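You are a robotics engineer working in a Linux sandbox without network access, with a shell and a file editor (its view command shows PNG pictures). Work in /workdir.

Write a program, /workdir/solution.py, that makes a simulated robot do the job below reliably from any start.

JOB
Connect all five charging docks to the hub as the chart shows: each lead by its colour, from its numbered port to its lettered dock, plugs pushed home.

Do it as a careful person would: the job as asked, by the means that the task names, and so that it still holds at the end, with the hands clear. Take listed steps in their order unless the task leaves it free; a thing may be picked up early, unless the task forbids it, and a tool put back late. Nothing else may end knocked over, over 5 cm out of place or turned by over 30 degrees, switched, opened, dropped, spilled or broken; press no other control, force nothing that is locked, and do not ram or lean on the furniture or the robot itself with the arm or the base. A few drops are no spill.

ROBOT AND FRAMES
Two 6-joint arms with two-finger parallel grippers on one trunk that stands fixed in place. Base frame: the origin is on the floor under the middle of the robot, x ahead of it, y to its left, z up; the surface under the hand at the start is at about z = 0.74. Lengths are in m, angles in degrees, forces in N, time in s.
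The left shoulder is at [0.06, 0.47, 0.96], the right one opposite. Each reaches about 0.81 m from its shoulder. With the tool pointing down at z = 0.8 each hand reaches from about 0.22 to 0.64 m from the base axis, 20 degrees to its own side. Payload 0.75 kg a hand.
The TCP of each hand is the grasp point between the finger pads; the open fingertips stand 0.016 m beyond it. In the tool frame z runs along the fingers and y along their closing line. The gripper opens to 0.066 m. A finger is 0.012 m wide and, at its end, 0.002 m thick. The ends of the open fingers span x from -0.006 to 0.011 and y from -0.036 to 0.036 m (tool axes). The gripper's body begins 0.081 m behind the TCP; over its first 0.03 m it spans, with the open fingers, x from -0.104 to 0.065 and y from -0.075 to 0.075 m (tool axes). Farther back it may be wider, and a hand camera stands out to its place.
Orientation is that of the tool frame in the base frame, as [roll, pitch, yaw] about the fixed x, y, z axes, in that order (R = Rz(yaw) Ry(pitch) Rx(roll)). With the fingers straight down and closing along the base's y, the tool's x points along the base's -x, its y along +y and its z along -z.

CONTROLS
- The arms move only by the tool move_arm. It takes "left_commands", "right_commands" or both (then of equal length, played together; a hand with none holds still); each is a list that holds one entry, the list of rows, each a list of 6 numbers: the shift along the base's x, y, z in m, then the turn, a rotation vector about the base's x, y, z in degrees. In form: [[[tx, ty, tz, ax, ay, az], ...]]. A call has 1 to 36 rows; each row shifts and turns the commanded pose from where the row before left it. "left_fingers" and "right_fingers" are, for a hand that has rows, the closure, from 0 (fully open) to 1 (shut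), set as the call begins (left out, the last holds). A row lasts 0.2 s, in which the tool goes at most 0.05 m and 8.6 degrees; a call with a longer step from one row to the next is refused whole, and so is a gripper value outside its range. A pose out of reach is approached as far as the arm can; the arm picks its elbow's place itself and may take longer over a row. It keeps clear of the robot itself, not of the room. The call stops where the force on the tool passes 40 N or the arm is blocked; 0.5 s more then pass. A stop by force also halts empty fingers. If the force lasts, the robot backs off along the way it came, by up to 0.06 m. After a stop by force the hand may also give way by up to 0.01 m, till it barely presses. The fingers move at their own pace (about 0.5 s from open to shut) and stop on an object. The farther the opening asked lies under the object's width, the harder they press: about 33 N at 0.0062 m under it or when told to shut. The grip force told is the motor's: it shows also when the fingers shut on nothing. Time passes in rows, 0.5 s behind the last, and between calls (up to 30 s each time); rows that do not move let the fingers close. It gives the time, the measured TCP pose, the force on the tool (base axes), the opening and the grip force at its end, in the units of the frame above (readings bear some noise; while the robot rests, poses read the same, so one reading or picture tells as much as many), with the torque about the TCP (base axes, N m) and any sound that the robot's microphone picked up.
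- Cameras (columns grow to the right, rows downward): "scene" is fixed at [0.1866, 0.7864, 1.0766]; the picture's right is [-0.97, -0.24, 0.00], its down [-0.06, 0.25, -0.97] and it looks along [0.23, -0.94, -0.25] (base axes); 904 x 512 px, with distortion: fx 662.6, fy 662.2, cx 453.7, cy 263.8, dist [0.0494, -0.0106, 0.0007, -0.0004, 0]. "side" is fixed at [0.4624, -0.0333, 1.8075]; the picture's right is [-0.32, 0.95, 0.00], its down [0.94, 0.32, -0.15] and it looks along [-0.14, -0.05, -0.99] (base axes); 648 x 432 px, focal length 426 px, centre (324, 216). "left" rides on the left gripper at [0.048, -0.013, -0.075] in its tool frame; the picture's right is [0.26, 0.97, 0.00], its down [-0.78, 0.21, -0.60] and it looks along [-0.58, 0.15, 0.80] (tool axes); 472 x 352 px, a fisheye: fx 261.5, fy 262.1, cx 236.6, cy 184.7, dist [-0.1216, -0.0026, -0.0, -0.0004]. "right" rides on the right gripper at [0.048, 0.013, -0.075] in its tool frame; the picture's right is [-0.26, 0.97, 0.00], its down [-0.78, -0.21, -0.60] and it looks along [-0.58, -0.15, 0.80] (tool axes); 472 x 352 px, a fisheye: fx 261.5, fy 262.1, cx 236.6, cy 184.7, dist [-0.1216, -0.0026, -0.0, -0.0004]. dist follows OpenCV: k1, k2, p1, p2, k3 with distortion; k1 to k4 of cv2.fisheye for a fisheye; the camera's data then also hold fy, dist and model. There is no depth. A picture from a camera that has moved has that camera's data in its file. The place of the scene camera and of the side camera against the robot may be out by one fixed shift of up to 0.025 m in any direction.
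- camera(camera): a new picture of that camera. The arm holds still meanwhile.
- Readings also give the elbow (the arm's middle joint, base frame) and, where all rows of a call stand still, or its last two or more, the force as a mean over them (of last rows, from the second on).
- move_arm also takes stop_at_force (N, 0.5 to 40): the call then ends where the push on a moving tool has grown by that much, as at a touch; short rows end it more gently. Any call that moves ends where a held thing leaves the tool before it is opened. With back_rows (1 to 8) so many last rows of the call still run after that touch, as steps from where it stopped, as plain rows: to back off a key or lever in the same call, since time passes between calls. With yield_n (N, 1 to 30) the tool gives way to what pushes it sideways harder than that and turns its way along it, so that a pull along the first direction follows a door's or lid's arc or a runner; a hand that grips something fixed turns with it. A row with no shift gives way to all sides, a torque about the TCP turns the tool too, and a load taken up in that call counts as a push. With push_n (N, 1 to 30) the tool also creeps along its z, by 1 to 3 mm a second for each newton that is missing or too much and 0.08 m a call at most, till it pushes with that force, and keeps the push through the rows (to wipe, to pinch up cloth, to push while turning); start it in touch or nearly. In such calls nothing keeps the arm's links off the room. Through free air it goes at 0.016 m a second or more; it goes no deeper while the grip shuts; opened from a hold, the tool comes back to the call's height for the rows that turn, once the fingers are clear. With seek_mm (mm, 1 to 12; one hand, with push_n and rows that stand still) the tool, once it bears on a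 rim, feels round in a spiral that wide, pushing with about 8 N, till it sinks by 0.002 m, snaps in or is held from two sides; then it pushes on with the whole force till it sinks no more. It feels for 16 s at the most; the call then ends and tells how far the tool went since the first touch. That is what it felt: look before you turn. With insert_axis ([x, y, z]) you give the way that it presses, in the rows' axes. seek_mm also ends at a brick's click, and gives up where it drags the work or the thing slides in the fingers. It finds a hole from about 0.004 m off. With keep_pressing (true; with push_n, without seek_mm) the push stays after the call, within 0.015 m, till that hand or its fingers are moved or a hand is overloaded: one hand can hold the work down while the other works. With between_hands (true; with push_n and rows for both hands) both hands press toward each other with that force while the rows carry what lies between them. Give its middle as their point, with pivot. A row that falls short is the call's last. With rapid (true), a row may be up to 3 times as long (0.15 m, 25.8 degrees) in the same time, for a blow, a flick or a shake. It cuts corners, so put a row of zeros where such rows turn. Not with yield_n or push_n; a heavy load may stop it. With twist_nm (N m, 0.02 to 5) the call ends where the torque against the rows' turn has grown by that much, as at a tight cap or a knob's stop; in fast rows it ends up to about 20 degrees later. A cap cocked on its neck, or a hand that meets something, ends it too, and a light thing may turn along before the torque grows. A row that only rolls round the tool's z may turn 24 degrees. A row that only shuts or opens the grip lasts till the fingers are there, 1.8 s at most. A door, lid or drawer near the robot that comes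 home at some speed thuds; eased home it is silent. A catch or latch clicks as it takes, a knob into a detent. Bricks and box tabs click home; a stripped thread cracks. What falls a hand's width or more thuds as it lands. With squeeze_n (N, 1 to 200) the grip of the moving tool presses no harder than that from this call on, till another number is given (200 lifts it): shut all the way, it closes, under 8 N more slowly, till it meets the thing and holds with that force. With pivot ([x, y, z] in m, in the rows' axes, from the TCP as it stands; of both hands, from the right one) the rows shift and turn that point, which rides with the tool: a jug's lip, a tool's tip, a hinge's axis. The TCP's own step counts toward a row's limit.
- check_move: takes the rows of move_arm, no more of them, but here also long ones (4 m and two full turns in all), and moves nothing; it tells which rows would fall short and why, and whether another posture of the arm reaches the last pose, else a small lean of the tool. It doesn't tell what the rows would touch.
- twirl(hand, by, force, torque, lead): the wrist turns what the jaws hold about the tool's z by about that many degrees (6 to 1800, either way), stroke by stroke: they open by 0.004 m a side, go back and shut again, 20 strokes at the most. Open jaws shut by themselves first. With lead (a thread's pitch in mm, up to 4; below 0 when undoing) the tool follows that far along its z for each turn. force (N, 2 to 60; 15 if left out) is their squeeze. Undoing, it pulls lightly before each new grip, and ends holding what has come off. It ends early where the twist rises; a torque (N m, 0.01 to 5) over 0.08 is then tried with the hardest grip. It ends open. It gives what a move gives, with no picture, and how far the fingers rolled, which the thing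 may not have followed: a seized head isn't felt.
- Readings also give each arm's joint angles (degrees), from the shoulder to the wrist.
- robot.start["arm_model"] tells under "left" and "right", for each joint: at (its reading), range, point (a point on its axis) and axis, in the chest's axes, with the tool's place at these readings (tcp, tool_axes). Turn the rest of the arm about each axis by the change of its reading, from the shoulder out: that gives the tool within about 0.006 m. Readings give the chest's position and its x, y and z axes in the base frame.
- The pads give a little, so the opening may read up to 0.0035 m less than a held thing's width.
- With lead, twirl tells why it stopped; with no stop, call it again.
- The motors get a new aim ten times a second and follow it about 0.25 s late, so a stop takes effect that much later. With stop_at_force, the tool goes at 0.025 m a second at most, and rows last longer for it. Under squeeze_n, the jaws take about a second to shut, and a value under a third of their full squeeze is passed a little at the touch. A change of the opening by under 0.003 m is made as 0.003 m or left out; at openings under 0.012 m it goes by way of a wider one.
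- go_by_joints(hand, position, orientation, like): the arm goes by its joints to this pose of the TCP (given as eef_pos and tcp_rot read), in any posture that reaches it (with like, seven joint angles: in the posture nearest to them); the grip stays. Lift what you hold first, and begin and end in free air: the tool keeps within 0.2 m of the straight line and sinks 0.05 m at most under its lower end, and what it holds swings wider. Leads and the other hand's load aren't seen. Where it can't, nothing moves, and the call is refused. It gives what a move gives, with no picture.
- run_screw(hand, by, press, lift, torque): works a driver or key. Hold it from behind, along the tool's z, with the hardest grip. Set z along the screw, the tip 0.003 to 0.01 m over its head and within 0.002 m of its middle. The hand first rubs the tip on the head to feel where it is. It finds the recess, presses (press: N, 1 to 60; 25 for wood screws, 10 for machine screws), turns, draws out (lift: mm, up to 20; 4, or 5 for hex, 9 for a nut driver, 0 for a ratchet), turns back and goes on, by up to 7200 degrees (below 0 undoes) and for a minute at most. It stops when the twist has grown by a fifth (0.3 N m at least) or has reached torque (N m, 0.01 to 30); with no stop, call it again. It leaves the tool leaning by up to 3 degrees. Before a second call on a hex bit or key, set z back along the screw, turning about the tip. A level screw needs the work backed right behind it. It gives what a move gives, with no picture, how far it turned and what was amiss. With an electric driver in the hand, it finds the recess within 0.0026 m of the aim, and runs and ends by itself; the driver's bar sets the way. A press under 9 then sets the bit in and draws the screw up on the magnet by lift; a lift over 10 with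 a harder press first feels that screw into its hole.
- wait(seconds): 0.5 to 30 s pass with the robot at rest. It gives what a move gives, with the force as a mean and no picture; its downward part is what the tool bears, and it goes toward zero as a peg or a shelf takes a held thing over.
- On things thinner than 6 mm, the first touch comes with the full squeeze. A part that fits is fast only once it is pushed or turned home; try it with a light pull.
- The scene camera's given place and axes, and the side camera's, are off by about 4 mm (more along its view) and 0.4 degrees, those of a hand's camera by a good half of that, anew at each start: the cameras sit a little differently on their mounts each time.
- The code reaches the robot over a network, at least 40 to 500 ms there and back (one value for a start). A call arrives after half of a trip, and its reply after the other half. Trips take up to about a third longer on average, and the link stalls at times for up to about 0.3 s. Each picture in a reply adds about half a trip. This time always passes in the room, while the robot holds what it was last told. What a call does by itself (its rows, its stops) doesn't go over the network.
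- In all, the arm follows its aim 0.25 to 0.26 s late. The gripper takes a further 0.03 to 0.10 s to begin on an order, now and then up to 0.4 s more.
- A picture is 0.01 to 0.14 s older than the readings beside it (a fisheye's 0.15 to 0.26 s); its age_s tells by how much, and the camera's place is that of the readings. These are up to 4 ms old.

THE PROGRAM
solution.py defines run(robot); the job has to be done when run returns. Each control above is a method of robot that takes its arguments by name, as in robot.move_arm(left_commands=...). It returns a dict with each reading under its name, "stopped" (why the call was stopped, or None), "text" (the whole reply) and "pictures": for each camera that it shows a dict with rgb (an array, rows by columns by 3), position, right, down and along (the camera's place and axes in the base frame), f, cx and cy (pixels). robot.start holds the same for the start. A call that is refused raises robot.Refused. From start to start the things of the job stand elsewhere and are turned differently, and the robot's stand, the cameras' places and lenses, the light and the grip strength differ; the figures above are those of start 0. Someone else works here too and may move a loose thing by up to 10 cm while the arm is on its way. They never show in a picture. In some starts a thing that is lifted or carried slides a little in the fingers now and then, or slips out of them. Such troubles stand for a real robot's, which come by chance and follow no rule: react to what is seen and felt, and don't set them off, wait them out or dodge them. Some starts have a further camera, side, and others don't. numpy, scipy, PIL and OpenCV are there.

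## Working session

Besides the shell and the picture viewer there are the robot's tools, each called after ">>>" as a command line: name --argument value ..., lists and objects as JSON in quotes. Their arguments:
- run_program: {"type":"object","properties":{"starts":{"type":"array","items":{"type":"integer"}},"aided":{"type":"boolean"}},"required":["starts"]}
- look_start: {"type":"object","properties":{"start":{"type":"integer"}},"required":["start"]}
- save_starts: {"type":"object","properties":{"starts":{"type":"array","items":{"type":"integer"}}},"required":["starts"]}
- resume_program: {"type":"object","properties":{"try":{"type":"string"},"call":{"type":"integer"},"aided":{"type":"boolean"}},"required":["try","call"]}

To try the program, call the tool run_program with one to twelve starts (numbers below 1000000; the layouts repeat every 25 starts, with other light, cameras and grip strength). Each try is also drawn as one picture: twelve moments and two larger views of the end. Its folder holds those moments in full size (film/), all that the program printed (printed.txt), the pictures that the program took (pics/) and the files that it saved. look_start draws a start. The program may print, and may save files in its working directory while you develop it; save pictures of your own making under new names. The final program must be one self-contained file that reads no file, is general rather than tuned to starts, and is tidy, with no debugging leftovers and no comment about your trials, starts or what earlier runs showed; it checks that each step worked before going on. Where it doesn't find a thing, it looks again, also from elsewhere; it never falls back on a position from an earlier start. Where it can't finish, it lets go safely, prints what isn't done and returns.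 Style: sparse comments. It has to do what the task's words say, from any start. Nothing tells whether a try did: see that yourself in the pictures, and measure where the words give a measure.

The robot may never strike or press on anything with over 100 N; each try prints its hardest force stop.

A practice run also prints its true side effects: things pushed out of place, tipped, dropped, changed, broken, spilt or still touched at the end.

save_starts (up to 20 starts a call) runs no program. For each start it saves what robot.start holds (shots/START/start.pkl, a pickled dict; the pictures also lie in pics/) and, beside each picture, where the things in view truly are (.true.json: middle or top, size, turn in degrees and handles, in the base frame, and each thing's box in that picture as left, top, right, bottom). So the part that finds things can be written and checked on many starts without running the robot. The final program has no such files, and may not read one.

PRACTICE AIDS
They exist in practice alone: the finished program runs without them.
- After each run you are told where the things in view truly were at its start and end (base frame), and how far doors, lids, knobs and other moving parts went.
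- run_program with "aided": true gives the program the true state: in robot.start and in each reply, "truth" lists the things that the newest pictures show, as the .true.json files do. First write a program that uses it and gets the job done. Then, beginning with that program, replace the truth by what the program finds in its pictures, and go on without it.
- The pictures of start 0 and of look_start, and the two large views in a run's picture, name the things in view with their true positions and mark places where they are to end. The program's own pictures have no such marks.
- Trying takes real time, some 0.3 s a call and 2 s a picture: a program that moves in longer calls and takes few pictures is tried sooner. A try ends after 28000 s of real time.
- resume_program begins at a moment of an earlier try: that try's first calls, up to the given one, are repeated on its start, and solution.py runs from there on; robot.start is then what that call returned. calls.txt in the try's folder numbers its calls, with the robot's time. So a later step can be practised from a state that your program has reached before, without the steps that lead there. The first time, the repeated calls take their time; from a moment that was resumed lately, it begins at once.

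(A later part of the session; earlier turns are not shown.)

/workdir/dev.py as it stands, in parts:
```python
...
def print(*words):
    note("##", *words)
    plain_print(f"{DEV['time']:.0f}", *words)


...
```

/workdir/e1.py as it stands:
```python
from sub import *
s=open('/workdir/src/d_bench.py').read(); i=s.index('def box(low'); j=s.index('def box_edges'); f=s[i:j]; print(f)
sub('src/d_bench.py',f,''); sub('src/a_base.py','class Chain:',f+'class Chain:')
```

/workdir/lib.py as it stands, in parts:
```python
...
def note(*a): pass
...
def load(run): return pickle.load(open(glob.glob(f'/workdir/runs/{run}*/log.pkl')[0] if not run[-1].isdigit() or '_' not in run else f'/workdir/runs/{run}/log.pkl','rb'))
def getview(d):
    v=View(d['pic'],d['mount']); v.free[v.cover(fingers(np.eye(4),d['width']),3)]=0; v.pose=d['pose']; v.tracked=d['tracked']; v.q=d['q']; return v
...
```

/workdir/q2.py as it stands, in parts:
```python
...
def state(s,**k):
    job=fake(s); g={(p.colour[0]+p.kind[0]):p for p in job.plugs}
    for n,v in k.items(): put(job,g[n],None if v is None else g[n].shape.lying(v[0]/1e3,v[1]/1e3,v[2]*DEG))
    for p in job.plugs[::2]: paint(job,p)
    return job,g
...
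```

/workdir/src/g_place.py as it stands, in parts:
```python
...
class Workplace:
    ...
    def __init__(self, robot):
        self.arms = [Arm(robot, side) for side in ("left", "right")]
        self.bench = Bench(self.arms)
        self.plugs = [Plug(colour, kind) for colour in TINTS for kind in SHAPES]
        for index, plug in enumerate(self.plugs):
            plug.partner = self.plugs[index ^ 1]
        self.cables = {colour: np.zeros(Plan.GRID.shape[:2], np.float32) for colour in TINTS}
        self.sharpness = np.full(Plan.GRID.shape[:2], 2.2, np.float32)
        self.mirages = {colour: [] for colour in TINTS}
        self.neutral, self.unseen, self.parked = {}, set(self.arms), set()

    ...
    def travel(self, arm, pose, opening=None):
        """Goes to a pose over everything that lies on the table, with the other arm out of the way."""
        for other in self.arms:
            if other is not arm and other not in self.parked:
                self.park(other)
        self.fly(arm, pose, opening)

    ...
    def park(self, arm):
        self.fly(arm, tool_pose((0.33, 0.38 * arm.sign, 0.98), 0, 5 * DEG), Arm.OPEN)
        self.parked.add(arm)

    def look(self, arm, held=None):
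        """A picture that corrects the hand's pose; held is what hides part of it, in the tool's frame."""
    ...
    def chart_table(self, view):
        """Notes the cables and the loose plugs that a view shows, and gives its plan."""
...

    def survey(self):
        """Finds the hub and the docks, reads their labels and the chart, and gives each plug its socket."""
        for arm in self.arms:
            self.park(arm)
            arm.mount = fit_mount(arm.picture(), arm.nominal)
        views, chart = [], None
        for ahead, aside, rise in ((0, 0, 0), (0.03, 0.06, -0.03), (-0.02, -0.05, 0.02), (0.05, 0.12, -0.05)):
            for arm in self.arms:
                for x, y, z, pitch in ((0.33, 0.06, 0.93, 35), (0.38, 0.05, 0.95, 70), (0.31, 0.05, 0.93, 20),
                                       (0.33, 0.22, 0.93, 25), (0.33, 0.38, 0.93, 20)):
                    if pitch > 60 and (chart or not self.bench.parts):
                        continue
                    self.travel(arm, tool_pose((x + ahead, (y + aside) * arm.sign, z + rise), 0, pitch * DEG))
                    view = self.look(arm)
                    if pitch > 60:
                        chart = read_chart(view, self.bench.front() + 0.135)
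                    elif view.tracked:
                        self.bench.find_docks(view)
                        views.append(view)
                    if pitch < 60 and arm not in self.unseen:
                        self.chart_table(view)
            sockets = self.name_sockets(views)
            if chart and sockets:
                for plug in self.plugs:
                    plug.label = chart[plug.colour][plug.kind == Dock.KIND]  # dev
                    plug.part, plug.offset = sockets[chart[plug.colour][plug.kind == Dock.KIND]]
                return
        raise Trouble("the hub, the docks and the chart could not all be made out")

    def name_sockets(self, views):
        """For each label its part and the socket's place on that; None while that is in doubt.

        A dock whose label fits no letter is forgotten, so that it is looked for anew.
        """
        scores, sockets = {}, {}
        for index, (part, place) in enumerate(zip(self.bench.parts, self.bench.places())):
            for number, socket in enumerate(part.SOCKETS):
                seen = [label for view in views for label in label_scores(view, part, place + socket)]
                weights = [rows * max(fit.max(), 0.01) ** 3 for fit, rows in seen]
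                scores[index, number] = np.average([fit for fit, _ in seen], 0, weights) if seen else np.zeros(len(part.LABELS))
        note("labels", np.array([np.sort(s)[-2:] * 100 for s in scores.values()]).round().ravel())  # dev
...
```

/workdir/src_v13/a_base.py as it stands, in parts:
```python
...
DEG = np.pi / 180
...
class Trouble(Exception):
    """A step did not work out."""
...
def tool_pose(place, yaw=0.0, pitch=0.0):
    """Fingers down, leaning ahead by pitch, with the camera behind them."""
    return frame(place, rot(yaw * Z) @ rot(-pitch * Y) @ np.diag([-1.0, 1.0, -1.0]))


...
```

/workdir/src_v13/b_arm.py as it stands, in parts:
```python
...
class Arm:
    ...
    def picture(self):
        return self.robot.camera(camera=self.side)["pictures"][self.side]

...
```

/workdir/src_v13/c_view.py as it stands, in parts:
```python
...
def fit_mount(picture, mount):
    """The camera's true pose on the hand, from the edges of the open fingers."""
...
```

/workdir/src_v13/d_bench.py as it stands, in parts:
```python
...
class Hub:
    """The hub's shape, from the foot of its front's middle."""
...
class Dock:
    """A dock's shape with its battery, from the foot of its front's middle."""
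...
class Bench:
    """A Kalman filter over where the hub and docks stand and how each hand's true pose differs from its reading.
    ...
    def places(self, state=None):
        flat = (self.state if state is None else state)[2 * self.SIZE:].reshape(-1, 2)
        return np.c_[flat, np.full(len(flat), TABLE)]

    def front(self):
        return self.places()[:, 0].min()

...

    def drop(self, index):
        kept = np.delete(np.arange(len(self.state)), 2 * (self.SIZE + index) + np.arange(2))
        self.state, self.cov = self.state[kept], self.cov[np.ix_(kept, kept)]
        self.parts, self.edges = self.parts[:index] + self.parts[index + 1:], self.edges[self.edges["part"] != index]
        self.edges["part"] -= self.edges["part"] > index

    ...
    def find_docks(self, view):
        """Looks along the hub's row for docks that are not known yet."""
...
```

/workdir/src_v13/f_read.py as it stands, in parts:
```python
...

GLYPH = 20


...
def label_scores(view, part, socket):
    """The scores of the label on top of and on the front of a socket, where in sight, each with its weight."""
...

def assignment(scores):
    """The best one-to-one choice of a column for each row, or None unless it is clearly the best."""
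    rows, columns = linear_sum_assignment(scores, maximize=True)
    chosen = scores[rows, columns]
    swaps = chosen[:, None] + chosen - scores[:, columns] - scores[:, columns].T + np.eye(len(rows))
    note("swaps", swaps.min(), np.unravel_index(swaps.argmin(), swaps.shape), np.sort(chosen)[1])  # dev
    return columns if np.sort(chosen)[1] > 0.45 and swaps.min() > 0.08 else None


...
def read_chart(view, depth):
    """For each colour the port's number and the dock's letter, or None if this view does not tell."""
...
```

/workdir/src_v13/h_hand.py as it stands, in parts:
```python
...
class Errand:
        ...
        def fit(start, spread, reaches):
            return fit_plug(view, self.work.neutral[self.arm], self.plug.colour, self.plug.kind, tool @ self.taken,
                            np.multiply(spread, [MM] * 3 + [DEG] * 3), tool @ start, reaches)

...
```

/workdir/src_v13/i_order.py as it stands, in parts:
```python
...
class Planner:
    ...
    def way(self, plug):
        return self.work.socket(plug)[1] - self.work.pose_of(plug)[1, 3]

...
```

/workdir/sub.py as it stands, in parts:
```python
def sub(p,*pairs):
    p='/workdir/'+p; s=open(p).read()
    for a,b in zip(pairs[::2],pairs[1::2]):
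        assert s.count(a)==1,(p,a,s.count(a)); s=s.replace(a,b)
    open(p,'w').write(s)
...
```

```bash
cd /workdir; cat > e_fix.py <<'EOF'
from sub import *
s=open('src/g_place.py').read()
a=s.index('    def survey(self):')
new='''    def survey(self):
        """Finds the hub and the docks, reads their labels and the chart, and gives each plug its socket."""
        for arm in self.arms:
            self.park(arm)
            arm.mount = fit_mount(arm.picture(), arm.nominal)
        for arms in (self.arms, self.arms[::-1]):
            self.bench, self.unseen, views = Bench(self.arms), set(arms), []
            for offset in ((0, 0, 0), (0.03, 0.06, -0.03), (-0.02, -0.05, 0.02), (0.05, 0.12, -0.05)):
                for arm in arms:
                    views += self.sweep(arm, *offset)
                sockets = self.name_sockets(views)
                if self.chart and sockets:
                    for plug in self.plugs:
                        plug.label = self.chart[plug.colour][plug.kind == Dock.KIND]  # dev
                        plug.part, plug.offset = sockets[self.chart[plug.colour][plug.kind == Dock.KIND]]
                    return
        raise Trouble("the hub, the docks and the chart could not all be made out")

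    def sweep(self, arm, ahead, aside, rise):
        """Looks along an arm's half of the row, and up at the chart; gives the views that show the row."""
        views = []
        for x, y, z, pitch in ((0.33, 0.06, 0.93, 35), (0.38, 0.05, 0.95, 70), (0.31, 0.05, 0.93, 20),
                               (0.33, 0.22, 0.93, 25), (0.33, 0.38, 0.93, 20)):
            if pitch > 60 and (self.chart or not self.bench.parts):
                continue
            self.travel(arm, tool_pose((x + ahead, (y + aside) * arm.sign, z + rise), 0, pitch * DEG))
            view = self.look(arm)
            if pitch > 60:
                self.chart = read_chart(view, self.bench.front() + 0.135)
            elif view.tracked:
                self.bench.find_docks(view)
                views.append(view)
            if pitch < 60 and arm not in self.unseen:
                self.chart_table(view)
        return views

    def centre_hub(self, views):
        """The hub's ports look alike, so it may be taken to stand whole ports aside; its labels tell."""
        def worst_fit(shift):
            return min(label_fits(views, Hub, self.bench.places()[0] + shift + socket).max() for socket in Hub.SOCKETS)

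        shifts = np.outer([0, 1, -1, 2, -2], Hub.SOCKETS[0] - Hub.SOCKETS[1])
        shift = next((shift for shift in shifts if worst_fit(shift) > LEGIBLE), shifts[0])
        note("hub shift", shift * 1000)  # dev
        self.bench.shift(0, shift)

    def name_sockets(self, views):
        """For each label its part and the socket's place on that; None while that is in doubt.

        A dock whose label fits no letter is forgotten, so that it is looked for anew.
        """
        if not views:
            return None
        self.centre_hub(views)
        scores = {(index, number): label_fits(views, part, place + socket)
                  for index, (part, place) in enumerate(zip(self.bench.parts, self.bench.places()))
                  for number, socket in enumerate(part.SOCKETS)}
        note("labels", np.array([np.sort(s)[-2:] * 100 for s in scores.values()]).round().ravel())  # dev
        wrong = [index for (index, _), fit in scores.items() if self.bench.parts[index] is Dock and fit.max() < LEGIBLE]
        for index in wrong[::-1]:
            self.bench.drop(index)
        if wrong or len(self.bench.parts) <= len(Dock.LABELS):
            return None
        sockets = {}
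        for part in (Hub, Dock):
            keys = [key for key in scores if self.bench.parts[key[0]] is part]
            names = assignment(np.array([scores[key] for key in keys]))
            if names is None:
                return None
            sockets.update({part.LABELS[name]: (index, part.SOCKETS[number]) for (index, number), name in zip(keys, names)})
        return sockets
'''
open('src/g_place.py','w').write(s[:a]+new)
sub('src/g_place.py','self.neutral, self.unseen, self.parked = {}, set(self.arms), set()','self.chart, self.neutral, self.unseen, self.parked = None, {}, set(self.arms), set()')
sub('src/f_read.py','GLYPH = 20\n','GLYPH, LEGIBLE = 20, 0.62\n',
'def assignment(scores):','''def label_fits(views, part, socket):
    """How well each character fits a socket's labels in all these views."""
    seen = [label for view in views for label in label_scores(view, part, socket)]
    weights = [rows * max(fit.max(), 0.01) ** 3 for fit, rows in seen]
    return np.average([fit for fit, _ in seen], 0, weights) if seen else np.zeros(len(part.LABELS))


def assignment(scores):''')
sub('src/d_bench.py','    def drop(self, index):','''    def shift(self, index, way):
        self.state[2 * (self.SIZE + index):][:2] += way[:2]

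    def drop(self, index):''')
EOF
python3 e_fix.py; python3 build.py; cat > t_fix.py <<'EOF'
from lib import *
L=load('044_start284'); V=L['views']
for upto in (9,17):
    views=[getview(d) for k,d in enumerate(V[:upto]) if k!=1]
    hub=V[upto-1]['places'][0]
    for k in (0,1,-1,2,-2):
        sh=k*(Hub.SOCKETS[0]-Hub.SOCKETS[1])
        print(upto,k,[round(float(label_fits(views,Hub,hub+sh+s).max()),2) for s in Hub.SOCKETS],[int(label_fits(views,Hub,hub+sh+s).argmax()) for s in Hub.SOCKETS])
EOF
python3 t_fix.py; grep -h "^labels" runs/04[34]*/notes.txt | cut -c1-60 | sort | uniq | head -30; cat src/h_hand.py
```

```text
2433 lines
9 0 [0.87, 0.8, 0.88, 0.82, 0.43] [1, 2, 3, 4, 2]
9 1 [0.9, 0.87, 0.8, 0.88, 0.82] [0, 1, 2, 3, 4]
9 -1 [0.8, 0.88, 0.82, 0.43, 0.51] [2, 3, 4, 2, 2]
9 2 [0.4, 0.9, 0.87, 0.8, 0.88] [4, 0, 1, 2, 3]
9 -2 [0.88, 0.82, 0.43, 0.51, 0.57] [3, 4, 2, 2, 1]
17 0 [0.86, 0.81, 0.88, 0.83, 0.44] [1, 2, 3, 4, 4]
17 1 [0.91, 0.86, 0.81, 0.88, 0.83] [0, 1, 2, 3, 4]
17 -1 [0.81, 0.88, 0.83, 0.44, 0.51] [2, 3, 4, 4, 2]
17 2 [0.4, 0.91, 0.86, 0.81, 0.88] [4, 0, 1, 2, 3]
17 -2 [0.88, 0.83, 0.44, 0.51, 0.56] [3, 4, 4, 2, 1]
labels [72. 93. 72. 89. 79. 85. 70. 90. 73. 88. 77. 85. 54. 
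labels [73. 90. 74. 86. 77. 81. 70. 89. 71. 84. 73. 79. 59. 
labels [74. 87. 78. 80. 69. 88. 72. 82. 43. 43. 75. 83. 61. 
labels [75. 86. 77. 80. 70. 88. 71. 82. 42. 45. 76. 84. 60. 
labels [75. 86. 77. 80. 70. 88. 71. 83. 40. 43. 76. 84. 60. 
labels [75. 86. 78. 81. 70. 88. 72. 82. 42. 44. 76. 84. 60. 
labels [75. 94. 75. 92. 78. 82. 70. 88. 72. 83. 76. 84. 33. 
labels [76. 92. 75. 88. 79. 84. 68. 88. 72. 83. 76. 83. 61. 
labels [76. 94. 75. 91. 78. 81. 70. 87. 71. 84. 78. 86. 74. 
labels [76. 95. 73. 92. 78. 85. 71. 90. 73. 88. 78. 87. 56. 
labels [76. 95. 75. 91. 80. 84. 71. 90. 73. 86. 76. 85. 59. 
labels [76. 95. 76. 92. 79. 87. 72. 91. 74. 89. 78. 86. 57. 
labels [76. 95. 76. 92. 81. 85. 70. 91. 74. 89. 74. 84. 58. 
labels [77. 90. 75. 86. 77. 82. 73. 89. 73. 86. 74. 88. 77. 
labels [77. 92. 74. 87. 78. 84. 72. 91. 74. 88. 78. 86. 62. 
labels [77. 93. 75. 89. 79. 85. 70. 92. 76. 89. 77. 86. 61. 
labels [77. 94. 75. 92. 80. 86. 71. 91. 74. 91. 81. 88. 71. 
labels [78. 92. 74. 88. 78. 84. 69. 90. 72. 86. 60. 91. 77. 
labels [78. 93. 74. 88. 80. 84. 70. 92. 73. 90. 78. 86. 61. 
labels [78. 93. 75. 89. 78. 86. 70. 92. 75. 91. 74. 89. 78. 
labels [78. 94. 75. 90. 78. 83. 72. 90. 72. 85. 79. 86. 61. 
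labels [79. 95. 73. 93. 78. 86. 71. 91. 73. 89. 79. 88. 59. 


# ---------------------------------------------------------------- handling one plug

PAD = np.array([3.5, 0, 10]) * MM
PITCHES = np.radians([22, 28, 34, 15, 40, 8, 0, 46]).tolist()


def grasp_pose(shape, lying, pitch):
    """The tool's pose with the pads on the middle of a lying plug and the fingertips on the table."""
    pad, corner = transform(tool_pose((0, 0, 0), 0, pitch), [PAD, TIP_NEAR * MM])
    return lying @ tool_pose((-pad[0], 0, -corner[2] - shape.lift), 0, pitch)


def backed(tool, back, up):
    yaw = facing(tool)
    return shifted(tool, (-back * np.cos(yaw), -back * np.sin(yaw), up))


def easiest(errands, ease):
    """The errand that is easiest both to take up and by the given measure; None if none can be done."""
    rated = [(min(errand.ease, ease(errand)), errand) for errand in errands]
    rated = [(min(value, 0.45) - errand.drawback, errand) for value, errand in rated if value > 0.1]
    return max(rated, key=itemgetter(0))[1] if rated else None


class Errand:
    """One arm takes one plug from the table, and plugs it in or lays it down elsewhere."""
    HOVER, MOST_ROLL = (0.025, 0.06), 40 * DEG
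    MARGIN, TIGHT_MARGIN, ON_EDGE = 15 * MM, 9 * MM, 8.8 * MM

    def __init__(self, work, arm, plug, pitch):
        self.work, self.arm, self.plug, self.pitch = work, arm, plug, pitch
        self.bench, self.shape = work.bench, plug.shape
        self.origin = self.taken = self.grasp = None
        self.way, self.ease, self.propped = (arm, pitch), 1, False

    @property
    def drawback(self):
        """Counts against an unusual pitch, and against a way that has failed before."""
        return 1.3 * abs(self.pitch - PITCHES[0]) + 0.3 * self.plug.mishaps[self.way]

    def tool_on(self, lying):
        return grasp_pose(self.shape, lying, self.pitch)

    def ease_at(self, lying, berth=2.5 * MM):
        """The arm's leeway for taking the plug up there; -1 if the hand has no room."""
        tool = self.tool_on(lying)
        leeway = self.work.leeway(self.arm, tool, backed(tool, *self.HOVER))
        poses = [backed(tool, back, up) for back, up in ((0, 0), (0, 0.02), self.HOVER) if leeway > -0.3]
        return leeway if all(self.work.clearance(pose, self.shape.width + self.TIGHT_MARGIN) > berth for pose in poses) else -1

    def ease_in(self):
        deep, home, back = (self.tool_on(self.work.seated(self.plug, depth)) for depth in (0.012, None, -0.03))
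        return self.work.leeway(self.arm, deep, back) + 0.1 if self.work.clearance(home, self.shape.width, False) > 3 * MM else -1

    def clutter(self, lying):
        return sum(self.work.clutter(colour, lying) for colour in TINTS if colour != self.plug.colour)

    def opening(self, lying):
        partner = self.plug.partner.seen
        cramped = (self.clutter(lying) > 10 or partner and np.linalg.norm(partner.place - lying[:3, 3]) < 0.04
                   or self.work.clearance(self.tool_on(lying), self.shape.width + self.MARGIN) < 3 * MM)
        return self.shape.width + (self.TIGHT_MARGIN if cramped else self.MARGIN)

    def hover(self, lying, back, up):
        """Looks at the lying plug from above the fingers' place on it."""
        if self.ease_at(lying, 0.5 * MM) < -0.2:
            raise Moved(f"{self.plug} has to be taken another way")
        before = self.plug.seen
        plan = self.work.scan(self.arm, backed(self.tool_on(lying), back, up), self.opening(lying))
        found = [end for end in (self.plug, self.plug.partner) if end.seen and np.linalg.norm(end.seen.place - before.place) < 0.025]
        if plan.neutral is None or not found:
            self.work.dismiss(self.plug, before)
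        if plan.neutral is None or self.plug not in found:
            raise Moved(f"{self.plug} is not where it was")
        self.plug.seen.confirmed |= self.plug.seen is not before
        return plan

    def locate(self, lying, back, up):
        """The plug's exact pose, as it shows from close above."""
        before, plan, seen = self.plug.seen, self.hover(lying, back, up), self.plug.seen
        fits = [fit_plug(plan.view, plan.neutral, self.plug.colour, self.plug.kind,
                         self.shape.lying(*seen.place[:2], heading(seen.pose), roll * DEG),
                         [3 * MM, 3 * MM, 1.5 * MM, (2 + abs(roll) / 3) * DEG, 2 * DEG, 6 * DEG])
                for roll in ((0, -25, 25) if self.plug.kind == "flat" else (0,))]
        pose, share = max(fits, key=lambda fit: fit[1] + (0.25 if self.plug.colour == "white" else 0.1) * (fit is fits[0]))
        roll = 0 if pose is fits[0][0] or abs(pose[2, 1]) > np.sin(self.MOST_ROLL) else np.arcsin(pose[2, 1])
        self.propped = share > 0.4 and pose[2, 3] - seen.place[2] > 4 * MM
        note("  locate", seen.kind, f"score {seen.score:.2f} det {seen.detail:.1f} share {share:.2f} clutter {self.clutter(pose):.0f}", pose[:3, 3] * 1000, heading(pose) / DEG, "roll", roll / DEG, "moved", (pose[:3, 3] - before.place) * 1000)  # dev
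        mark(plan.view, self.plug, pose)  # dev
        if seen is before and share < 0.5:
            self.work.dismiss(self.plug, before)
            raise Moved(f"{self.plug} does not show from close by")
        lying = self.shape.lying(*pose[:2, 3], heading(pose), roll) if share > 0.4 else seen.pose
        cover = plan.cover(self.plug, lying)
        note("  cover", f"{sum(cover.values()):.0f}")  # dev
        if sum(cover.values()) > 20 and not self.plug.covered and self.plug.tugs < 4:
            self.plug.covered, top = True, max(cover, key=cover.get)
            if top != self.plug.colour:
                self.work.upper[frozenset((top, self.plug.colour))] = top
            raise Moved(f"a cable lies across {self.plug}")
        return lying

    def take(self):
        lying = self.locate(self.locate(self.plug.seen.pose, *self.HOVER), 0, 0.018)
        tool = self.tool_on(lying)
        tool = shifted(tool, abs(tool[2, 1]) * (self.arm.width - 0.8 * self.shape.width) / 2 * Z)
        self.come_down(tool)
        try:
            self.close_on(lying)
        except Trouble:
            if abs(self.arm.width - self.ON_EDGE) < 0.6 * MM:
                self.topple(lying)
            elif abs(self.arm.width - self.plug.partner.shape.gripped) < 0.7 * MM:
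                self.plug.swap_ends()
            raise
        self.origin, self.plug.seen, self.plug.handled = self.bare_spot(lying) if self.propped else lying, None, True
        self.work.move(self.arm, backed(tool, 0.004, 0.012), backed(tool, 0.02, 0.045), step=0.02, still=1)
        self.inspect()

    def bare_spot(self, lying):
        """The nearest pose that is clear of cables."""
        shifts = sorted(np.mgrid[-60:1:20, -60:61:20, :1].reshape(3, -1).T * MM, key=np.linalg.norm)[1:]
        spots = (shifted(lying, shift) for shift in shifts)
        return next((spot for spot in spots if self.clutter(spot) + self.work.clutter(self.plug.colour, spot, 10) < 10
                     and self.ease_at(spot) > 0.1), lying)

    def come_down(self, tool):
        """Sets the fingertips lightly on the table, once more if they slide off their place."""
        for again in (False, True):
            if again:
                self.work.move(self.arm, shifted(tool, 18 * MM * Z), step=0.012, still=1)
            self.work.move(self.arm, shifted(tool, 7 * MM * Z), step=0.008)
            self.work.creep(self.arm, shifted(tool, -1.5 * MM * Z), 3, free=False)
            note("  down", twist(tool, self.bench.true(self.arm))[:3] * 1000, self.arm.force)  # dev
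            if self.bench.true(self.arm)[2, 3] - tool[2, 3] > 4.5 * MM:
                raise Trouble(f"the fingers have come down on something beside {self.plug}")
            if self.arm.force[2] > 9:
                self.arm.relieve(self.arm.force * (1 - 5 / self.arm.force[2]))
                note("  eased", twist(tool, self.bench.true(self.arm))[:3] * 1000, self.arm.force)  # dev
            if np.linalg.norm(twist(tool, self.bench.true(self.arm))[:3]) < 5 * MM:
                return

    def topple(self, lying):
        """Rolls a flat plug that stands on edge onto its face, by turns to the one side and the other."""
        tool, middle = self.bench.true(self.arm), self.shape.lying(*lying[:2, 3], heading(lying))
        for roll in np.array([1, -1]) * (-1) ** int(self.plug.failures) * 45 * DEG:
            rolled = middle @ frame(turn=rot(roll * X)) @ inverse(middle) @ tool
            rolled = shifted(rolled, max(0.01, TABLE + 0.008 - transform(rolled, self.work.BODY)[:, 2].min()) * Z)
            away = rolled @ frame(-0.035 * Z)
            if self.work.leeway(self.arm, rolled, away) > 0 and self.work.clearance(rolled, 0.024) > 4 * MM:
                self.work.move(self.arm, shifted(tool, (rolled - tool)[2, 3] * Z + 0.008 * Z), rolled, step=0.015, free=False)
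                self.arm.grip(0.024)
                return self.work.move(self.arm, away, shifted(tool, 0.04 * Z), step=0.02, free=False)

    def close_on(self, lying):
        tool, ahead = self.bench.true(self.arm), lying[:3, 0]
        ideal = grasp_pose(self.shape, np.eye(4), np.arcsin(tool[:3, 2] @ ahead))
        along = (lying[:3, 3] - tool[:3, 3]) @ ahead + ideal[0, 3]
        self.taken = self.grasp = inverse(ideal) @ frame(along * X)
        self.arm.grip(0)
        if not self.holds():
            self.grasp = None
            raise Trouble(f"the grip on {self.plug} is not right ({self.arm.width / MM:.1f} mm)")

    def holds(self):
        return abs(self.arm.width - self.shape.gripped) < 1.4 * MM

    def inspect(self):
        """Finds by a picture how the plug sits between the fingers."""
        if not self.holds():
            raise Trouble(f"{self.plug} has slipped from the fingers")
        view = self.work.look(self.arm, [transform(self.grasp, body) for body in self.shape.bodies + [self.shape.stub]])
        tool = self.bench.true(self.arm)
        view.free[view.cover([transform(tool @ self.grasp, self.shape.rear)], 4)] = 1

        def fit(start, spread, reaches):
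            return fit_plug(view, self.work.neutral[self.arm], self.plug.colour, self.plug.kind, tool @ self.taken,
                            np.multiply(spread, [MM] * 3 + [DEG] * 3), tool @ start, reaches)

        pose, share = fit(self.grasp, (1.5, 0.3, 0.4, 1, 1.2, 1), (5, 3, 2, 2))
        if share < 0.6:
            starts = [self.grasp @ frame((x * MM, 0, z * MM)) for x in (-4, 0, 4) for z in (-3, 0, 3)]
            fits = [fit(start, (4, 0.4, 3, 1, 8, 1.5), (7, 5, 3, 2, 2)) for start in starts]
            slid, better = max(((slid, better - self.unlikely(inverse(tool) @ slid)) for slid, better in fits), key=itemgetter(1))
            note("  wide", f"{share:.2f} {better:.2f}", twist(np.eye(4), inverse(tool @ self.taken) @ slid) / ([MM] * 3 + [DEG] * 3))  # dev
            if better > share + 0.15:
                pose, share, self.taken = slid, better, inverse(tool) @ slid
        note("  inspect", f"share {share:.2f}", twist(np.eye(4), inverse(tool @ self.taken) @ pose) / ([MM] * 3 + [DEG] * 3), f"w {self.arm.width * 1000:.1f}")  # dev
        mark(view, self.plug, pose)  # dev
        if share < (0.15 if self.plug.colour == "white" else 0.25):
            raise Trouble(f"{self.plug} does not show between the fingers")
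        self.grasp = inverse(tool) @ pose

    def unlikely(self, grasp):
        """White hardly stands out from a dock, so a fit that has such a plug tipped or risen counts for less."""
        change = inverse(self.grasp) @ grasp
        return (self.plug.colour == "white") * (abs(change[2, 0]) / (25 * DEG) + max(0, change[2, 3]) / (30 * MM))

    def tool_for(self, pose):
        """The tool's pose that gives the held plug this place and direction."""
        tool = pose @ inverse(self.grasp)
        if self.plug.kind == "round":
            tool = pose @ frame(turn=rot(-np.arcsin(tool[2, 1]) * X)) @ inverse(self.grasp)
        return tool

    def tip(self, q=None):
        """Where the held plug's tip is from the mouth of its socket."""
        tool = self.bench.tool(self.arm, self.arm.q if q is None else q)[0]
        return transform(tool @ self.grasp, self.shape.tip) - self.work.socket(self.plug)

    def at(self, depth, aside):
        return self.tool_for(shifted(self.work.seated(self.plug, depth), aside * (0, 1, 1)))

    def approach(self, depth, aside):
        """A pose on the way in, which slants so that the shoulder keeps turning."""
        return self.at(depth, aside + 0.2 * (depth + 2 * MM) * self.arm.sign * Y)

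    def next_aim(self, touches):
        """The likeliest place of the socket, given where the tip has met the housing and where it has jammed on the sill."""
        grid = np.mgrid[:1, -6:6.1:0.25, -6:6.1:0.25].reshape(3, -1).T * MM
        belief = (1 + ((grid[:, 1:] / (1.0 * MM, 1.2 * MM)) ** 2).sum(1) / 4) ** -3
        for q, entered in touches:
            near = ramp(np.linalg.norm((grid - self.tip(q) - entered * MM * Z)[:, 1:] / (1.2, 1), axis=1), 1.4 * MM, 0.6 * MM)
            belief *= 0.1 + near if entered else 1.07 - near
        return grid[blur(belief.reshape(49, 49), 3).argmax()]

    def push_in(self, aside, entered=False):
        """Presses ahead, lightly at first and firmly once the tip has entered; tells whether it has.

        The hand tends to rise under the push, which would tip the plug between the fingers, so it also bears down.
        """
        tips = []
        self.arm.heard.discard("snap")
        for push in (4, 12, 17, 21, 24, 27, 30, 32):
            tip = self.tip()
            level = tips[min(1, len(tips) - 1)] if tips else tip
            down = self.shape.rise * (push - 4) + 2.5 * np.clip((tip - level)[2] / MM, -2, 2)
            line = (0, tip[1], level[2]) if entered else aside
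            pose, ahead = (self.bench.reading_for(self.arm, self.at(tip[0] + on, np.array(line))) for on in (0, 5 * MM))
            self.arm.press(pose, push * unit(ahead[:3, 3] - pose[:3, 3]) - down * Z)
            note("    push", push, self.tip() * 1000, self.arm.force, "SNAP" * ("snap" in self.arm.heard), (self.arm.stopped or "")[:60])  # dev
            tips.append(self.tip())
            advance = tips[-1][0] - tips[0][0]
            entered = entered or advance > 0.8 * MM or (push > 4 and tips[-1][0] > 3 * MM)
            if "snap" in self.arm.heard or self.arm.stopped or not self.holds() or tips[-1][0] > self.shape.travel + 6 * MM:
                break
            if not entered and (push > 12 or push == 12 and advance < 0.3 * MM):
                break
        return entered

    def insert(self):
        if self.propped and self.plug.relaid < 2:
            self.plug.relaid += 1
            raise Trouble(f"{self.plug} lay on a cable and needs a better grip")
        touches, aside, jams = [], np.zeros(3), 0
        stretched = ramp(self.arm.chain.stretch(self.at(0, aside)), 0.53, 0.56)
        lead = np.array([0, 1.1 * stretched * self.arm.sign, 1]) * MM
        for _ in range(8):
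            if self.work.leeway(self.arm, self.at(0, aside)) < -0.3:
                raise Trouble(f"{self.plug} sits askew between the fingers")
            if not touches:
                self.work.travel(self.arm, self.approach(-0.028, 3 * MM * Z))
                self.inspect()
            self.work.move(self.arm, self.approach(-0.012, aside + lead), step=0.008, still=1)
            self.inspect()
            aside = self.next_aim(touches)
            for depth in (-8, -4):
                self.work.creep(self.arm, self.approach(depth * MM, aside + lead))
            note("   aim", aside * 1000, "tip", self.tip() * 1000, "lead", lead * 1000, stretched)  # dev
            if np.linalg.norm((self.tip() - aside)[1:]) > 8 * MM:
                raise Trouble(f"something holds {self.plug} back")
            self.work.creep(self.arm, self.approach(2 * MM, aside + lead), 3, free=False)
            note("   touch", self.tip() * 1000)  # dev
            touch, miss = self.arm.q, (self.tip() - aside) * (0, 1, 1)
            entered = self.push_in(aside + lead / 2)
            here = self.tip()
            if "snap" in self.arm.heard or not self.holds():
                return self.finish()
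            touches.append((touch, entered))
            jams += entered
            lead = np.clip(lead - 0.35 * np.clip(miss, -2 * MM, 2 * MM), -2.5 * MM, 2.5 * MM)
            aside = self.next_aim(touches)
            self.work.move(self.arm, self.at(-0.004, here), self.approach(-0.022, aside), step=0.012, free=False)
            if jams > 2 or entered and abs(here[2] - self.tip(touch)[2]) > 3 * MM:
                break
        raise Trouble(f"{self.plug} does not go into its socket")

    def finish(self):
        """Eases off, lets go and looks whether the plug has stayed home."""
        self.work.creep(self.arm, self.bench.true(self.arm), free=False)
        note("   home", self.tip() * 1000, self.arm.force)  # dev
        self.plug.home, self.plug.pressed = True, "snap" in self.arm.heard or self.holds()
        self.let_go(self.TIGHT_MARGIN)
        gap = self.work.gap(self.work.scan(self.arm).view, self.plug)
        self.plug.doubted = gap is None or gap > 2.2 * MM

    def push_home(self, gap):
        """Takes hold of a plug that stands out of its socket and presses it in."""
        standing = shifted(self.work.seated(self.plug), -gap * X)
        tool = self.tool_on(standing)
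        self.work.move(self.arm, backed(tool, 0.004, 0.016), opening=self.shape.width + self.TIGHT_MARGIN)
        self.work.move(self.arm, backed(tool, 0.002, 0.005), step=0.008)
        self.work.creep(self.arm, tool, free=False)
        self.close_on(standing)
        self.push_in(self.tip(), entered=True)
        self.finish()

    def let_go(self, margin):
        self.arm.grip(self.shape.width + margin)
        self.grasp, tool = None, self.bench.true(self.arm)
        self.work.move(self.arm, backed(tool, 0.004, 0.016), backed(tool, 0.02, 0.05), step=0.015, still=1, free=False)

    def lay(self, lying):
        tool = self.tool_on(lying)
        self.work.travel(self.arm, shifted(tool, 0.03 * Z))
        self.work.look(self.arm, [transform(self.grasp, body) for body in self.shape.bodies + [self.shape.stub]])
        if not self.holds():
            raise Trouble(f"{self.plug} has slipped from the fingers")
        lowest = min(transform(tool, TIP_NEAR * MM)[2], transform(tool @ self.grasp, self.shape.grip)[:, 2].min())
        self.work.move(self.arm, shifted(tool, (TABLE + 0.5 * MM - lowest) * Z), step=0.012, free=False)
        self.let_go(self.MARGIN)
        self.plug.last = lying
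        self.work.scan(self.arm)


class Tug(Errand):
    """An errand that takes a plug by its cable, where the fingers cannot get at the plug itself, and draws it out."""
    GRIPS = [(5, 0), (8, 0), (8, -25), (8, 25), (12, 0), (8, 180), (17, 0), (12, 180), (17, 180), (22, 0), (22, 180), (28, 0),
             (28, 180), (34, 0), (34, 180)]

    def __init__(self, work, arm, plug, pitch, trail, index, skew):
        super().__init__(work, arm, plug, pitch)
        self.way, self.skew = index, skew * DEG
        self.follow(trail)

    def follow(self, trail):
        """Notes the place on the cable that the fingers are to take."""
        self.hold = inverse(trail[0]) @ trail[self.way] @ frame(turn=rot(self.skew * Z))

    def tool_on(self, lying):
        return super().tool_on(self.shape.lying(*(lying @ self.hold)[:2, 3], heading(lying @ self.hold)))

    def ease_in(self):
        return -1

    def opening(self, lying):
        return Arm.OPEN if self.work.clearance(backed(self.tool_on(lying), *self.HOVER), Arm.OPEN) > 8 * MM else 0.035

    def holds(self):
        return 1 * MM < self.arm.width < 9 * MM

    def take(self):
        self.hover(self.plug.seen.pose, *self.HOVER)
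        lying = self.plug.seen.pose
        self.follow(self.work.trail(self.plug, lying))
        if self.ease_at(lying, 0.5 * MM) < -0.2 or self.work.snags(self.plug, lying @ self.hold) > 60:
            raise Moved(f"{self.plug} has to be taken another way")
        tool = self.tool_on(lying)
        self.plug.tugs += 1
        self.work.move(self.arm, backed(tool, 0, 0.018), opening=17 * MM)
        self.come_down(tool)
        self.arm.grip(0)
        note("  tug", self.way, self.skew / DEG, f"w {self.arm.width * 1000:.1f}")  # dev
        self.plug.seen = None
        if not self.holds():
            raise Trouble(f"the grip on the cable of {self.plug} is not right")
        self.grasp, self.origin, self.plug.handled = inverse(tool) @ lying, lying, True
        for pull in np.array([0.04, 0.02, 0]) * np.sign(np.cos(self.skew)):
            way = [backed(tool, share * pull, up) for share, up in ((0.1, 0.004), (1, 0.006), (1.1, 0.04))]
            if not pull or self.work.leeway(self.arm, *way) > 0 and self.work.clearance(way[1], 0) > 3 * MM:
                return self.work.move(self.arm, *way, step=0.012)
```

```bash
cd /workdir; cat src/a_base.py src/b_arm.py; bash lg.sh 044_start269 | cut -c1-200 | head -70
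```

```text
"""Connects the five charging docks to the hub as the chart shows, guided by the two hand cameras."""
import itertools
from collections import Counter, namedtuple
from operator import itemgetter

import cv2
import numpy as np
from scipy.ndimage import gaussian_filter1d
from scipy.optimize import linear_sum_assignment
from scipy.spatial.transform import Rotation

MM = 0.001
DEG = np.pi / 180
TABLE = 0.74
X, Y, Z = np.eye(3)


class Trouble(Exception):
    """A step did not work out."""
    WEIGHT = 1


class Moved(Trouble):
    """A plug no longer lies as it did when the step was planned."""
    WEIGHT = 0.25


# ---------------------------------------------------------------- geometry

def rot(vector):
    return cv2.Rodrigues(np.array(vector, float))[0]


def rotvec(matrix):
    return Rotation.from_matrix(matrix).as_rotvec()


def frame(place=(0, 0, 0), turn=np.eye(3)):
    pose = np.eye(4)
    pose[:3, :3], pose[:3, 3] = turn, place
    return pose


def from_axes(place, axes):
    u, _, vt = np.linalg.svd(np.transpose(axes))
    return frame(place, u @ vt)


def inverse(pose):
    return frame(-pose[:3, 3] @ pose[:3, :3], pose[:3, :3].T)


def transform(pose, points):
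    return np.asarray(points) @ pose[:3, :3].T + pose[:3, 3]


def shifted(pose, by):
    return frame(pose[:3, 3] + by, pose[:3, :3])


def twist(start, end):
    return np.r_[end[:3, 3] - start[:3, 3], rotvec(end[:3, :3] @ start[:3, :3].T)]


def twisted(pose, by):
    return frame(pose[:3, 3] + by[:3], rot(by[3:]) @ pose[:3, :3])


def heading(pose):
    return np.arctan2(pose[1, 0], pose[0, 0])


def tool_pose(place, yaw=0.0, pitch=0.0):
    """Fingers down, leaning ahead by pitch, with the camera behind them."""
    return frame(place, rot(yaw * Z) @ rot(-pitch * Y) @ np.diag([-1.0, 1.0, -1.0]))


def facing(tool):
    return np.arctan2(-tool[0, 1], tool[1, 1])


def unit(vectors):
    return vectors / (np.linalg.norm(vectors, axis=-1, keepdims=True) + 1e-12)


def ramp(value, low, high):
    return np.clip((value - low) / (high - low), 0, 1)


def box(low, high):
    return np.array([(x, y, z) for x in (low[0], high[0]) for y in (low[1], high[1]) for z in (low[2], high[2])])


class Chain:
    """Kinematics of one arm."""
    JOINTS = [0, 1, 3, 4, 5, 6]
    REACH = 0.588
    HEEL, RAIL = box((65, -25, -111), (65, 25, -81)) * MM, (0.178, 0.835)

    def __init__(self, start, side):
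        model = start["arm_model"][side]
        chest = from_axes(start["chest position"], start["chest axes"])
        self.zero = np.radians(model["at"])[self.JOINTS]
        self.limits = np.radians(model["range"])[self.JOINTS]
        self.points = transform(chest, np.array(model["point"])[self.JOINTS])
        self.axes = unit(np.array(model["axis"])[self.JOINTS]) @ chest[:3, :3].T
        self.tool = chest @ from_axes(model["tcp"], model["tool_axes"])
        self.wrist = transform(inverse(self.tool), self.points[4])

    def forward(self, q):
        """The tool's pose and its Jacobian."""
        turn, shift, axes, points = np.eye(3), np.zeros(3), [], []
        for axis, point, angle in zip(self.axes, self.points, q - self.zero):
            axes.append(turn @ axis)
            points.append(turn @ point + shift)
            turn = turn @ rot(axis * angle)
            shift = points[-1] - turn @ point
        pose = frame(shift, turn) @ self.tool
        return pose, np.vstack([np.cross(axes, pose[:3, 3] - points).T, np.transpose(axes)])

    def solve(self, pose, q):
        q = np.array(q)
        for _ in range(40):
            now, jacobian = self.forward(q)
            error = twist(now, pose)
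            if np.abs(error).max() < 1e-6:
                break
            step = np.linalg.solve(jacobian.T @ jacobian + 1e-6 * np.eye(6), jacobian.T @ error)
            q += step * min(1, 0.5 / np.abs(step).max())
        if q[4] < 0:
            q[3:] = q[3] + np.pi, -q[4], q[5] + np.pi
        return (q + np.pi) % (2 * np.pi) - np.pi

    def stretch(self, pose):
        return np.linalg.norm(transform(pose, self.wrist) - self.points[1])

    def stages(self, start, end, q):
        """Poses on the line between two, turned so that the wrist neither straightens nor meets a limit."""
        first, last = self.solve(start, q), self.solve(end, q)
        shares = np.linspace(0, 1, int(np.abs(last - first)[3:].max() / (50 * DEG)) + 2)[1:-1]
        return [frame(start[:3, 3] + share * (end - start)[:3, 3], self.forward(first + share * (last - first))[0][:3, :3])
                for share in shares]

    def leeway(self, pose, q):
        """How far the posture is from full stretch, the robot's body, joint limits and a straight wrist; below 0 is unusable."""
        rail = (transform(pose, self.HEEL)[:, ::2] - self.RAIL).max(1).min()
        room = min(self.REACH - self.stretch(pose), np.linalg.norm(transform(pose, self.wrist)[:2]) - 0.155, rail) / 0.03
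        if room < 0:
            return room
        q = self.solve(pose, q)
        if np.abs(twist(self.forward(q)[0], pose)).max() > 1e-4:
            return -1.0
        limit = np.minimum(q - self.limits[:, 0], self.limits[:, 1] - q).min()
        return min(room, (limit - 6 * DEG) / (15 * DEG), (q[4] - 12 * DEG) / (15 * DEG))


# ---------------------------------------------------------------- arm

class Arm:
    """Drives one soft arm to poses as its motors read them, making up for friction and sag."""
    PLAY = np.radians([0.28, 0.68, 0.42, 0.14, 0.07, 0.26])
    STIFFNESS = np.array([1.25, 3.5, 3.5, 1.2, 4.0, 1.0]) / DEG
    SCATTER = np.radians([0.1, 0.17, 0.22, 0.3, 0.25, 0.35])
    MOST_LOAD = 6.3 * DEG
    OPEN = 0.066

    def __init__(self, robot, side):
        self.robot, self.side = robot, side
        self.sign = 1 if side == "left" else -1
        self.chain, self.heard = Chain(robot.start, side), set()
        self.sense(robot.start)
        self.aim, self.way, self.slack = self.q.copy(), np.zeros(6), np.zeros(6)
        self.nominal = self.mount = inverse(self.pose) @ picture_pose(robot.start["pictures"][side])
        self.droop = np.r_[0, 0, 8 * MM, np.radians([0, -0.5, 0, -0.95, -0.3, 0])]
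        self.droop_cov = np.diag(np.r_[np.full(3, 3 * MM), np.radians([1, 1, 0.5, 0.3, 0.3, 0.2])] ** 2)
        self.rest = self.chain.solve(tool_pose((0.35, 0.25 * self.sign, 0.95), 0, 15 * DEG), self.q)

    def sense(self, reply):
        def reading(name):
            return reply[f"{self.side}_{name}"]
        turn = Rotation.from_euler("xyz", reading("tcp_rot"), degrees=True).as_matrix()
        self.pose = frame(reading("eef_pos"), turn)
        joints = np.radians(reading("joint angles"))[Chain.JOINTS]
        self.q, self.flipped = self.chain.solve(self.pose, joints), joints[4] < 0
        self.width, self.force = reading("width"), np.array(reading("wrist_force"))
        self.stopped = reply.get("stopped")
        sounds = " ".join(line for line in reply.get("text", "").splitlines() if "heard" in line)
        self.heard |= {sound for sound in ("snap", "pop") if sound in sounds}

    def droop_terms(self, q):
        """Joint offsets from the aim, per unit of a fixed pose offset and of gravity's sag."""
        pose, jacobian = self.chain.forward(q)
        terms = np.zeros((6, 9))
        terms[:, :6] = np.linalg.solve(jacobian.T @ jacobian + 1e-5 * np.eye(6), jacobian.T)
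        terms[:, 3:6] = terms[:, 3:6] @ pose[:3, :3]
        terms[[1, 2, 4], [6, 7, 8]] = jacobian[2, [1, 2, 4]] / [0.4, 0.4, 0.1]
        return terms

    def aim_for(self, q, way):
        """The aim that leaves the joints at q when they come along way."""
        return q - self.droop_terms(q) @ self.droop + np.clip(way / (0.1 * DEG), -1, 1) * self.PLAY

    def send(self, aims, opening=None, still=0, **options):
        rows, last = [], self.chain.forward(self.aim)[0]
        for aim in aims:
            pose = self.chain.forward(aim)[0]
            step = twist(last, pose)
            count = int(max(np.linalg.norm(step[:3]) / 0.048, np.linalg.norm(step[3:]) / (8.3 * DEG))) + 1
            rows += [np.r_[step[:3], step[3:] / DEG] / count] * count
            last = pose
        rows = np.array(rows + [np.zeros(6)] * still)
        if opening is not None:
            options[f"{self.side}_fingers"] = float(1 - opening / self.OPEN)
        for part in np.array_split(rows, -(-len(rows) // 36)):
            try:
                reply = self.robot.move_arm(**{f"{self.side}_commands": [part.tolist()]}, **options)
            except self.robot.Refused as refusal:
                raise Trouble(f"a move was refused: {refusal}")
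            self.sense(reply)
            if self.stopped or "out of reach" in reply["text"]:
                self.restart(1 if self.stopped else 4)
                self.stopped = self.stopped or "out of reach"
                return
        if aims:
            self.aim = aims[-1]

    def restart(self, doubt):
        """After a move that was cut short, the aim is about where the arm stands."""
        self.aim, self.droop[:6] = self.q.copy(), 0
        self.droop_cov[:6, :6] += np.diag(np.r_[np.full(3, 2 * MM), np.full(3, 0.5 * DEG)] ** 2) * doubt ** 2

    def unflip(self):
        """Brings a wrist that has bent backward into its usual posture."""
        angles = Rotation.from_matrix(self.pose[:3, :3]).as_euler("xyz", degrees=True)
        try:
            self.sense(self.robot.go_by_joints(hand=self.side, position=self.pose[:3, 3].tolist(), orientation=angles.tolist(),
                                               like=np.insert(self.q / DEG, 2, 0).tolist()))
        except self.robot.Refused as refusal:
            raise Trouble(f"a move was refused: {refusal}")
        self.restart(4)

    def learn(self, way):
        moved = np.abs(way) > 0.1 * DEG
        terms = self.droop_terms(self.q)[moved]
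        error = (self.q - self.aim + np.sign(way) * self.PLAY)[moved] - terms @ self.droop
        self.droop_cov += np.diag(np.r_[np.full(3, 0.25 * MM), np.full(3, 0.05 * DEG), np.zeros(3)] ** 2)
        spread = terms @ self.droop_cov @ terms.T + np.diag(self.SCATTER[moved] ** 2)
        if error @ np.linalg.solve(spread, error) < 60:
            gain = self.droop_cov @ terms.T @ np.linalg.inv(spread)
            self.droop = self.droop + gain @ error
            self.droop_cov = self.droop_cov - gain @ terms @ self.droop_cov

    def move(self, *poses, step=0.035, opening=None, still=0, free=True):
        """Goes through the poses in straight lines, slowing toward the last."""
        path, last = [self.q], self.pose
        for pose in poses:
            if self.chain.stretch(pose) > Chain.REACH + 0.008:
                raise Trouble("a pose is out of reach")
            change = twist(last, pose)
            rows = max(np.linalg.norm(change[:3]) / step, np.linalg.norm(change[3:]) / (6.5 * DEG))
            easing = pose is poses[-1] and rows > 1.5
            count = int(rows * (1.5 if easing else 1)) + 1
            for t in np.arange(1, count + 1) / count:
                path.append(self.chain.solve(twisted(last, change * (t * t * (3 - 2 * t) if easing else t)), path[-1]))
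            last = pose
        aims, way = [], np.zeros(6)
        for before, q in zip(path, path[1:]):
            way = q - before + np.clip(way, -0.1 * DEG, 0.1 * DEG) * (np.abs(q - before) < 0.1 * DEG)
            aims.append(self.aim_for(q, way))
        self.send(aims, opening, still)
        if self.stopped:
            raise Trouble(f"the {self.side} arm was stopped: {self.stopped}")
        if free:
            self.learn(way if len(aims) > 1 else self.q - path[0])
        self.way, ran = np.sign(way), (np.abs(self.q - path[0]) > 0.15 * DEG) & free
        self.slack = np.where(ran, self.aim - self.q - self.way * self.PLAY, -self.droop_terms(self.q) @ self.droop)

    def creep(self, pose, rows=2, free=True):
        """A short step on from the last move, for which the joints are expected to trail as they just did."""
        q, before = self.chain.solve(pose, self.q), self.q
        self.way = np.where(np.abs(q - before) > 0.03 * DEG, np.sign(q - before), self.way)
        aim = q + self.slack + self.way * self.PLAY
        self.send([self.aim + (aim - self.aim) * (row + 1) / rows for row in range(rows)])
        ran = ((self.q - before) * self.way > 0.05 * DEG) & free
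        self.slack += 0.5 * ran * (self.aim - self.q - self.way * self.PLAY - self.slack)

    def press(self, pose, push):
        """Holds the pose and presses with the force push, slanting it where the shoulder is too weak."""
        q = self.chain.solve(pose, self.q)
        give = self.chain.forward(q)[1][:3] / self.STIFFNESS
        excess = push @ give[:, 0] - np.clip(push @ give[:, 0], -self.MOST_LOAD, self.MOST_LOAD)
        load = (push - excess / give[1, 0] * Y) @ give
        aim = q + self.slack + self.way * self.PLAY + load * min(1, self.MOST_LOAD / np.abs(load).max())
        self.send([(self.aim + aim) / 2, aim], still=1)

    def relieve(self, force):
        """Takes this force off what the tool bears on."""
        self.send([self.aim + force @ self.chain.forward(self.q)[1][:3] / self.STIFFNESS])

    def grip(self, opening):
        self.send([], opening, still=1)

    def picture(self):
        return self.robot.camera(camera=self.side)["pictures"][self.side]

    def view(self):
        """A new picture with the joint angles it belongs to; the fingers are masked."""
        picture = self.picture()
        view = View(picture, self.mount)
        self.pose = picture_pose(picture) @ inverse(self.nominal)
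        self.q = self.chain.solve(self.pose, self.q)
        view.arm, view.q = self, self.q
        view.free[view.cover(fingers(np.eye(4), self.width), 3)] = 0
        return view
== 044_start269

rr A L22 404 63 27 via 437.1, 110 , 0 @0
yf 1 L22 390 -16 20 @1
bf 4 R22 388 -219 -9 via 297.1, -330 , -23 @2
wf 5 R15 463 -143 -3 via 397.1, -210 , 25 @3
yr C R22 422 -104 -27 @4
wf 5 R22 400 -211 -5 @5
br B R0 346 -304 -7 via 317.1, -390 , 0 @6
wr E R22 464 -233 -9 @7
rf 2 L22 365 143 27 @8
rr A L22 434 110 24 @9
bf 4 R0 288 -371 8 via 317.1, -90 , 32
## a cable lies across bf
bf 4 righttug 0 289 -371 8 via 317.1, -100 , 29
## !! Rhand out of reach, approached as far as the arm can: row 5 row 5: the arm would meet the robo
## the Rarm was stopped: out of reach
bf 4 righttug 0 291 -370 7 via 317.1, -100 , 33
## !! Rhand out of reach, approached as far as the arm can: row 4 row 4: the arm would meet the robo
## the Rarm was stopped: out of reach
bf 4 righttug 8 287 -384 -13 via 317.1, -100 , 33
## !! Rhand out of reach, approached as far as the arm can: row 2 row 2: the arm would meet the robo
## the Rarm was stopped: out of reach
bf 4 righttug 0 287 -384 -13 via 317.1, -100 , 33
## !! Rhand out of reach, approached as far as the arm can: row 7 row 7: the arm would meet the robo
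## the Rarm was stopped: out of reach
bf 4 righttug 0 287 -384 -13 via 317.1, -200 , 8
## !! Rhand out of reach, approached as far as the arm can: row 1 row 1: the arm would meet the robo
## the Rarm was stopped: out of reach
bf 4 righttug 22 285 -385 -13 via 317.1, -90 , 34
## !! Rhand out of reach, approached as far as the arm can: row 2 row 2: the arm would meet the robo
## the Rarm was stopped: out of reach
bf 4 righttug 22 285 -385 -13 via 317.1, -100 , 34
## bf has to be taken another way
bf 4 righttug 0 289 -385 -13 via 317.1, -100 , 34
## !! Rhand out of reach, approached as far as the arm can: row 4 row 4: the arm would meet the robo
## the Rarm was stopped: out of reach
bf 4 righttug 8 289 -389 -15 via 317.1, -90 , 36
## bf has to be taken another way
bf 4 righttug 0 290 -388 -15 via 317.1, -140 , 26
## !! Rhand out of reach, approached as far as the arm can: row 5 row 5: the arm would meet the robo
## the Rarm was stopped: out of reach
bf 4 righttug 15 290 -388 -15 via 317.1, -90 , 36
## !! Rhand out of reach, approached as far as the arm can: row 3 row 3: the arm would meet the robo
## the Rarm was stopped: out of reach
bf 4 righttug 0 292 -387 -15 via 317.1, -90 , 36 @10
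br B R22 304 -197 -88 via 317.1, 70 , 0 @11
br B L22 317 69 3 @12
gr D L22 458 280 28 via 317.1, 10 , -55 @13
gf 3 L22 419 357 43 via 317.1, 80 , 0 @14
gr D R22 319 21 -20 via 317.1, -200 , -24 @15
gf 3 L15 319 86 19 via 277.1, 120 , 44 @16
gf 3 R22 276 120 47 via 317.1, 0 , 0 @17
gf 3 R22 319 0 7 via 317.1, -150 , 0 @18
bf 4 L22 334 -98 -72 via 317.1, -90 , -70 @19
gf 3 R34 315 -149 -13 @20
gr D R22 316 -201 -65 @21
bf 4 R22 316 -89 -73 @22
## calls 656 time 899.6 cpu 112.1
```

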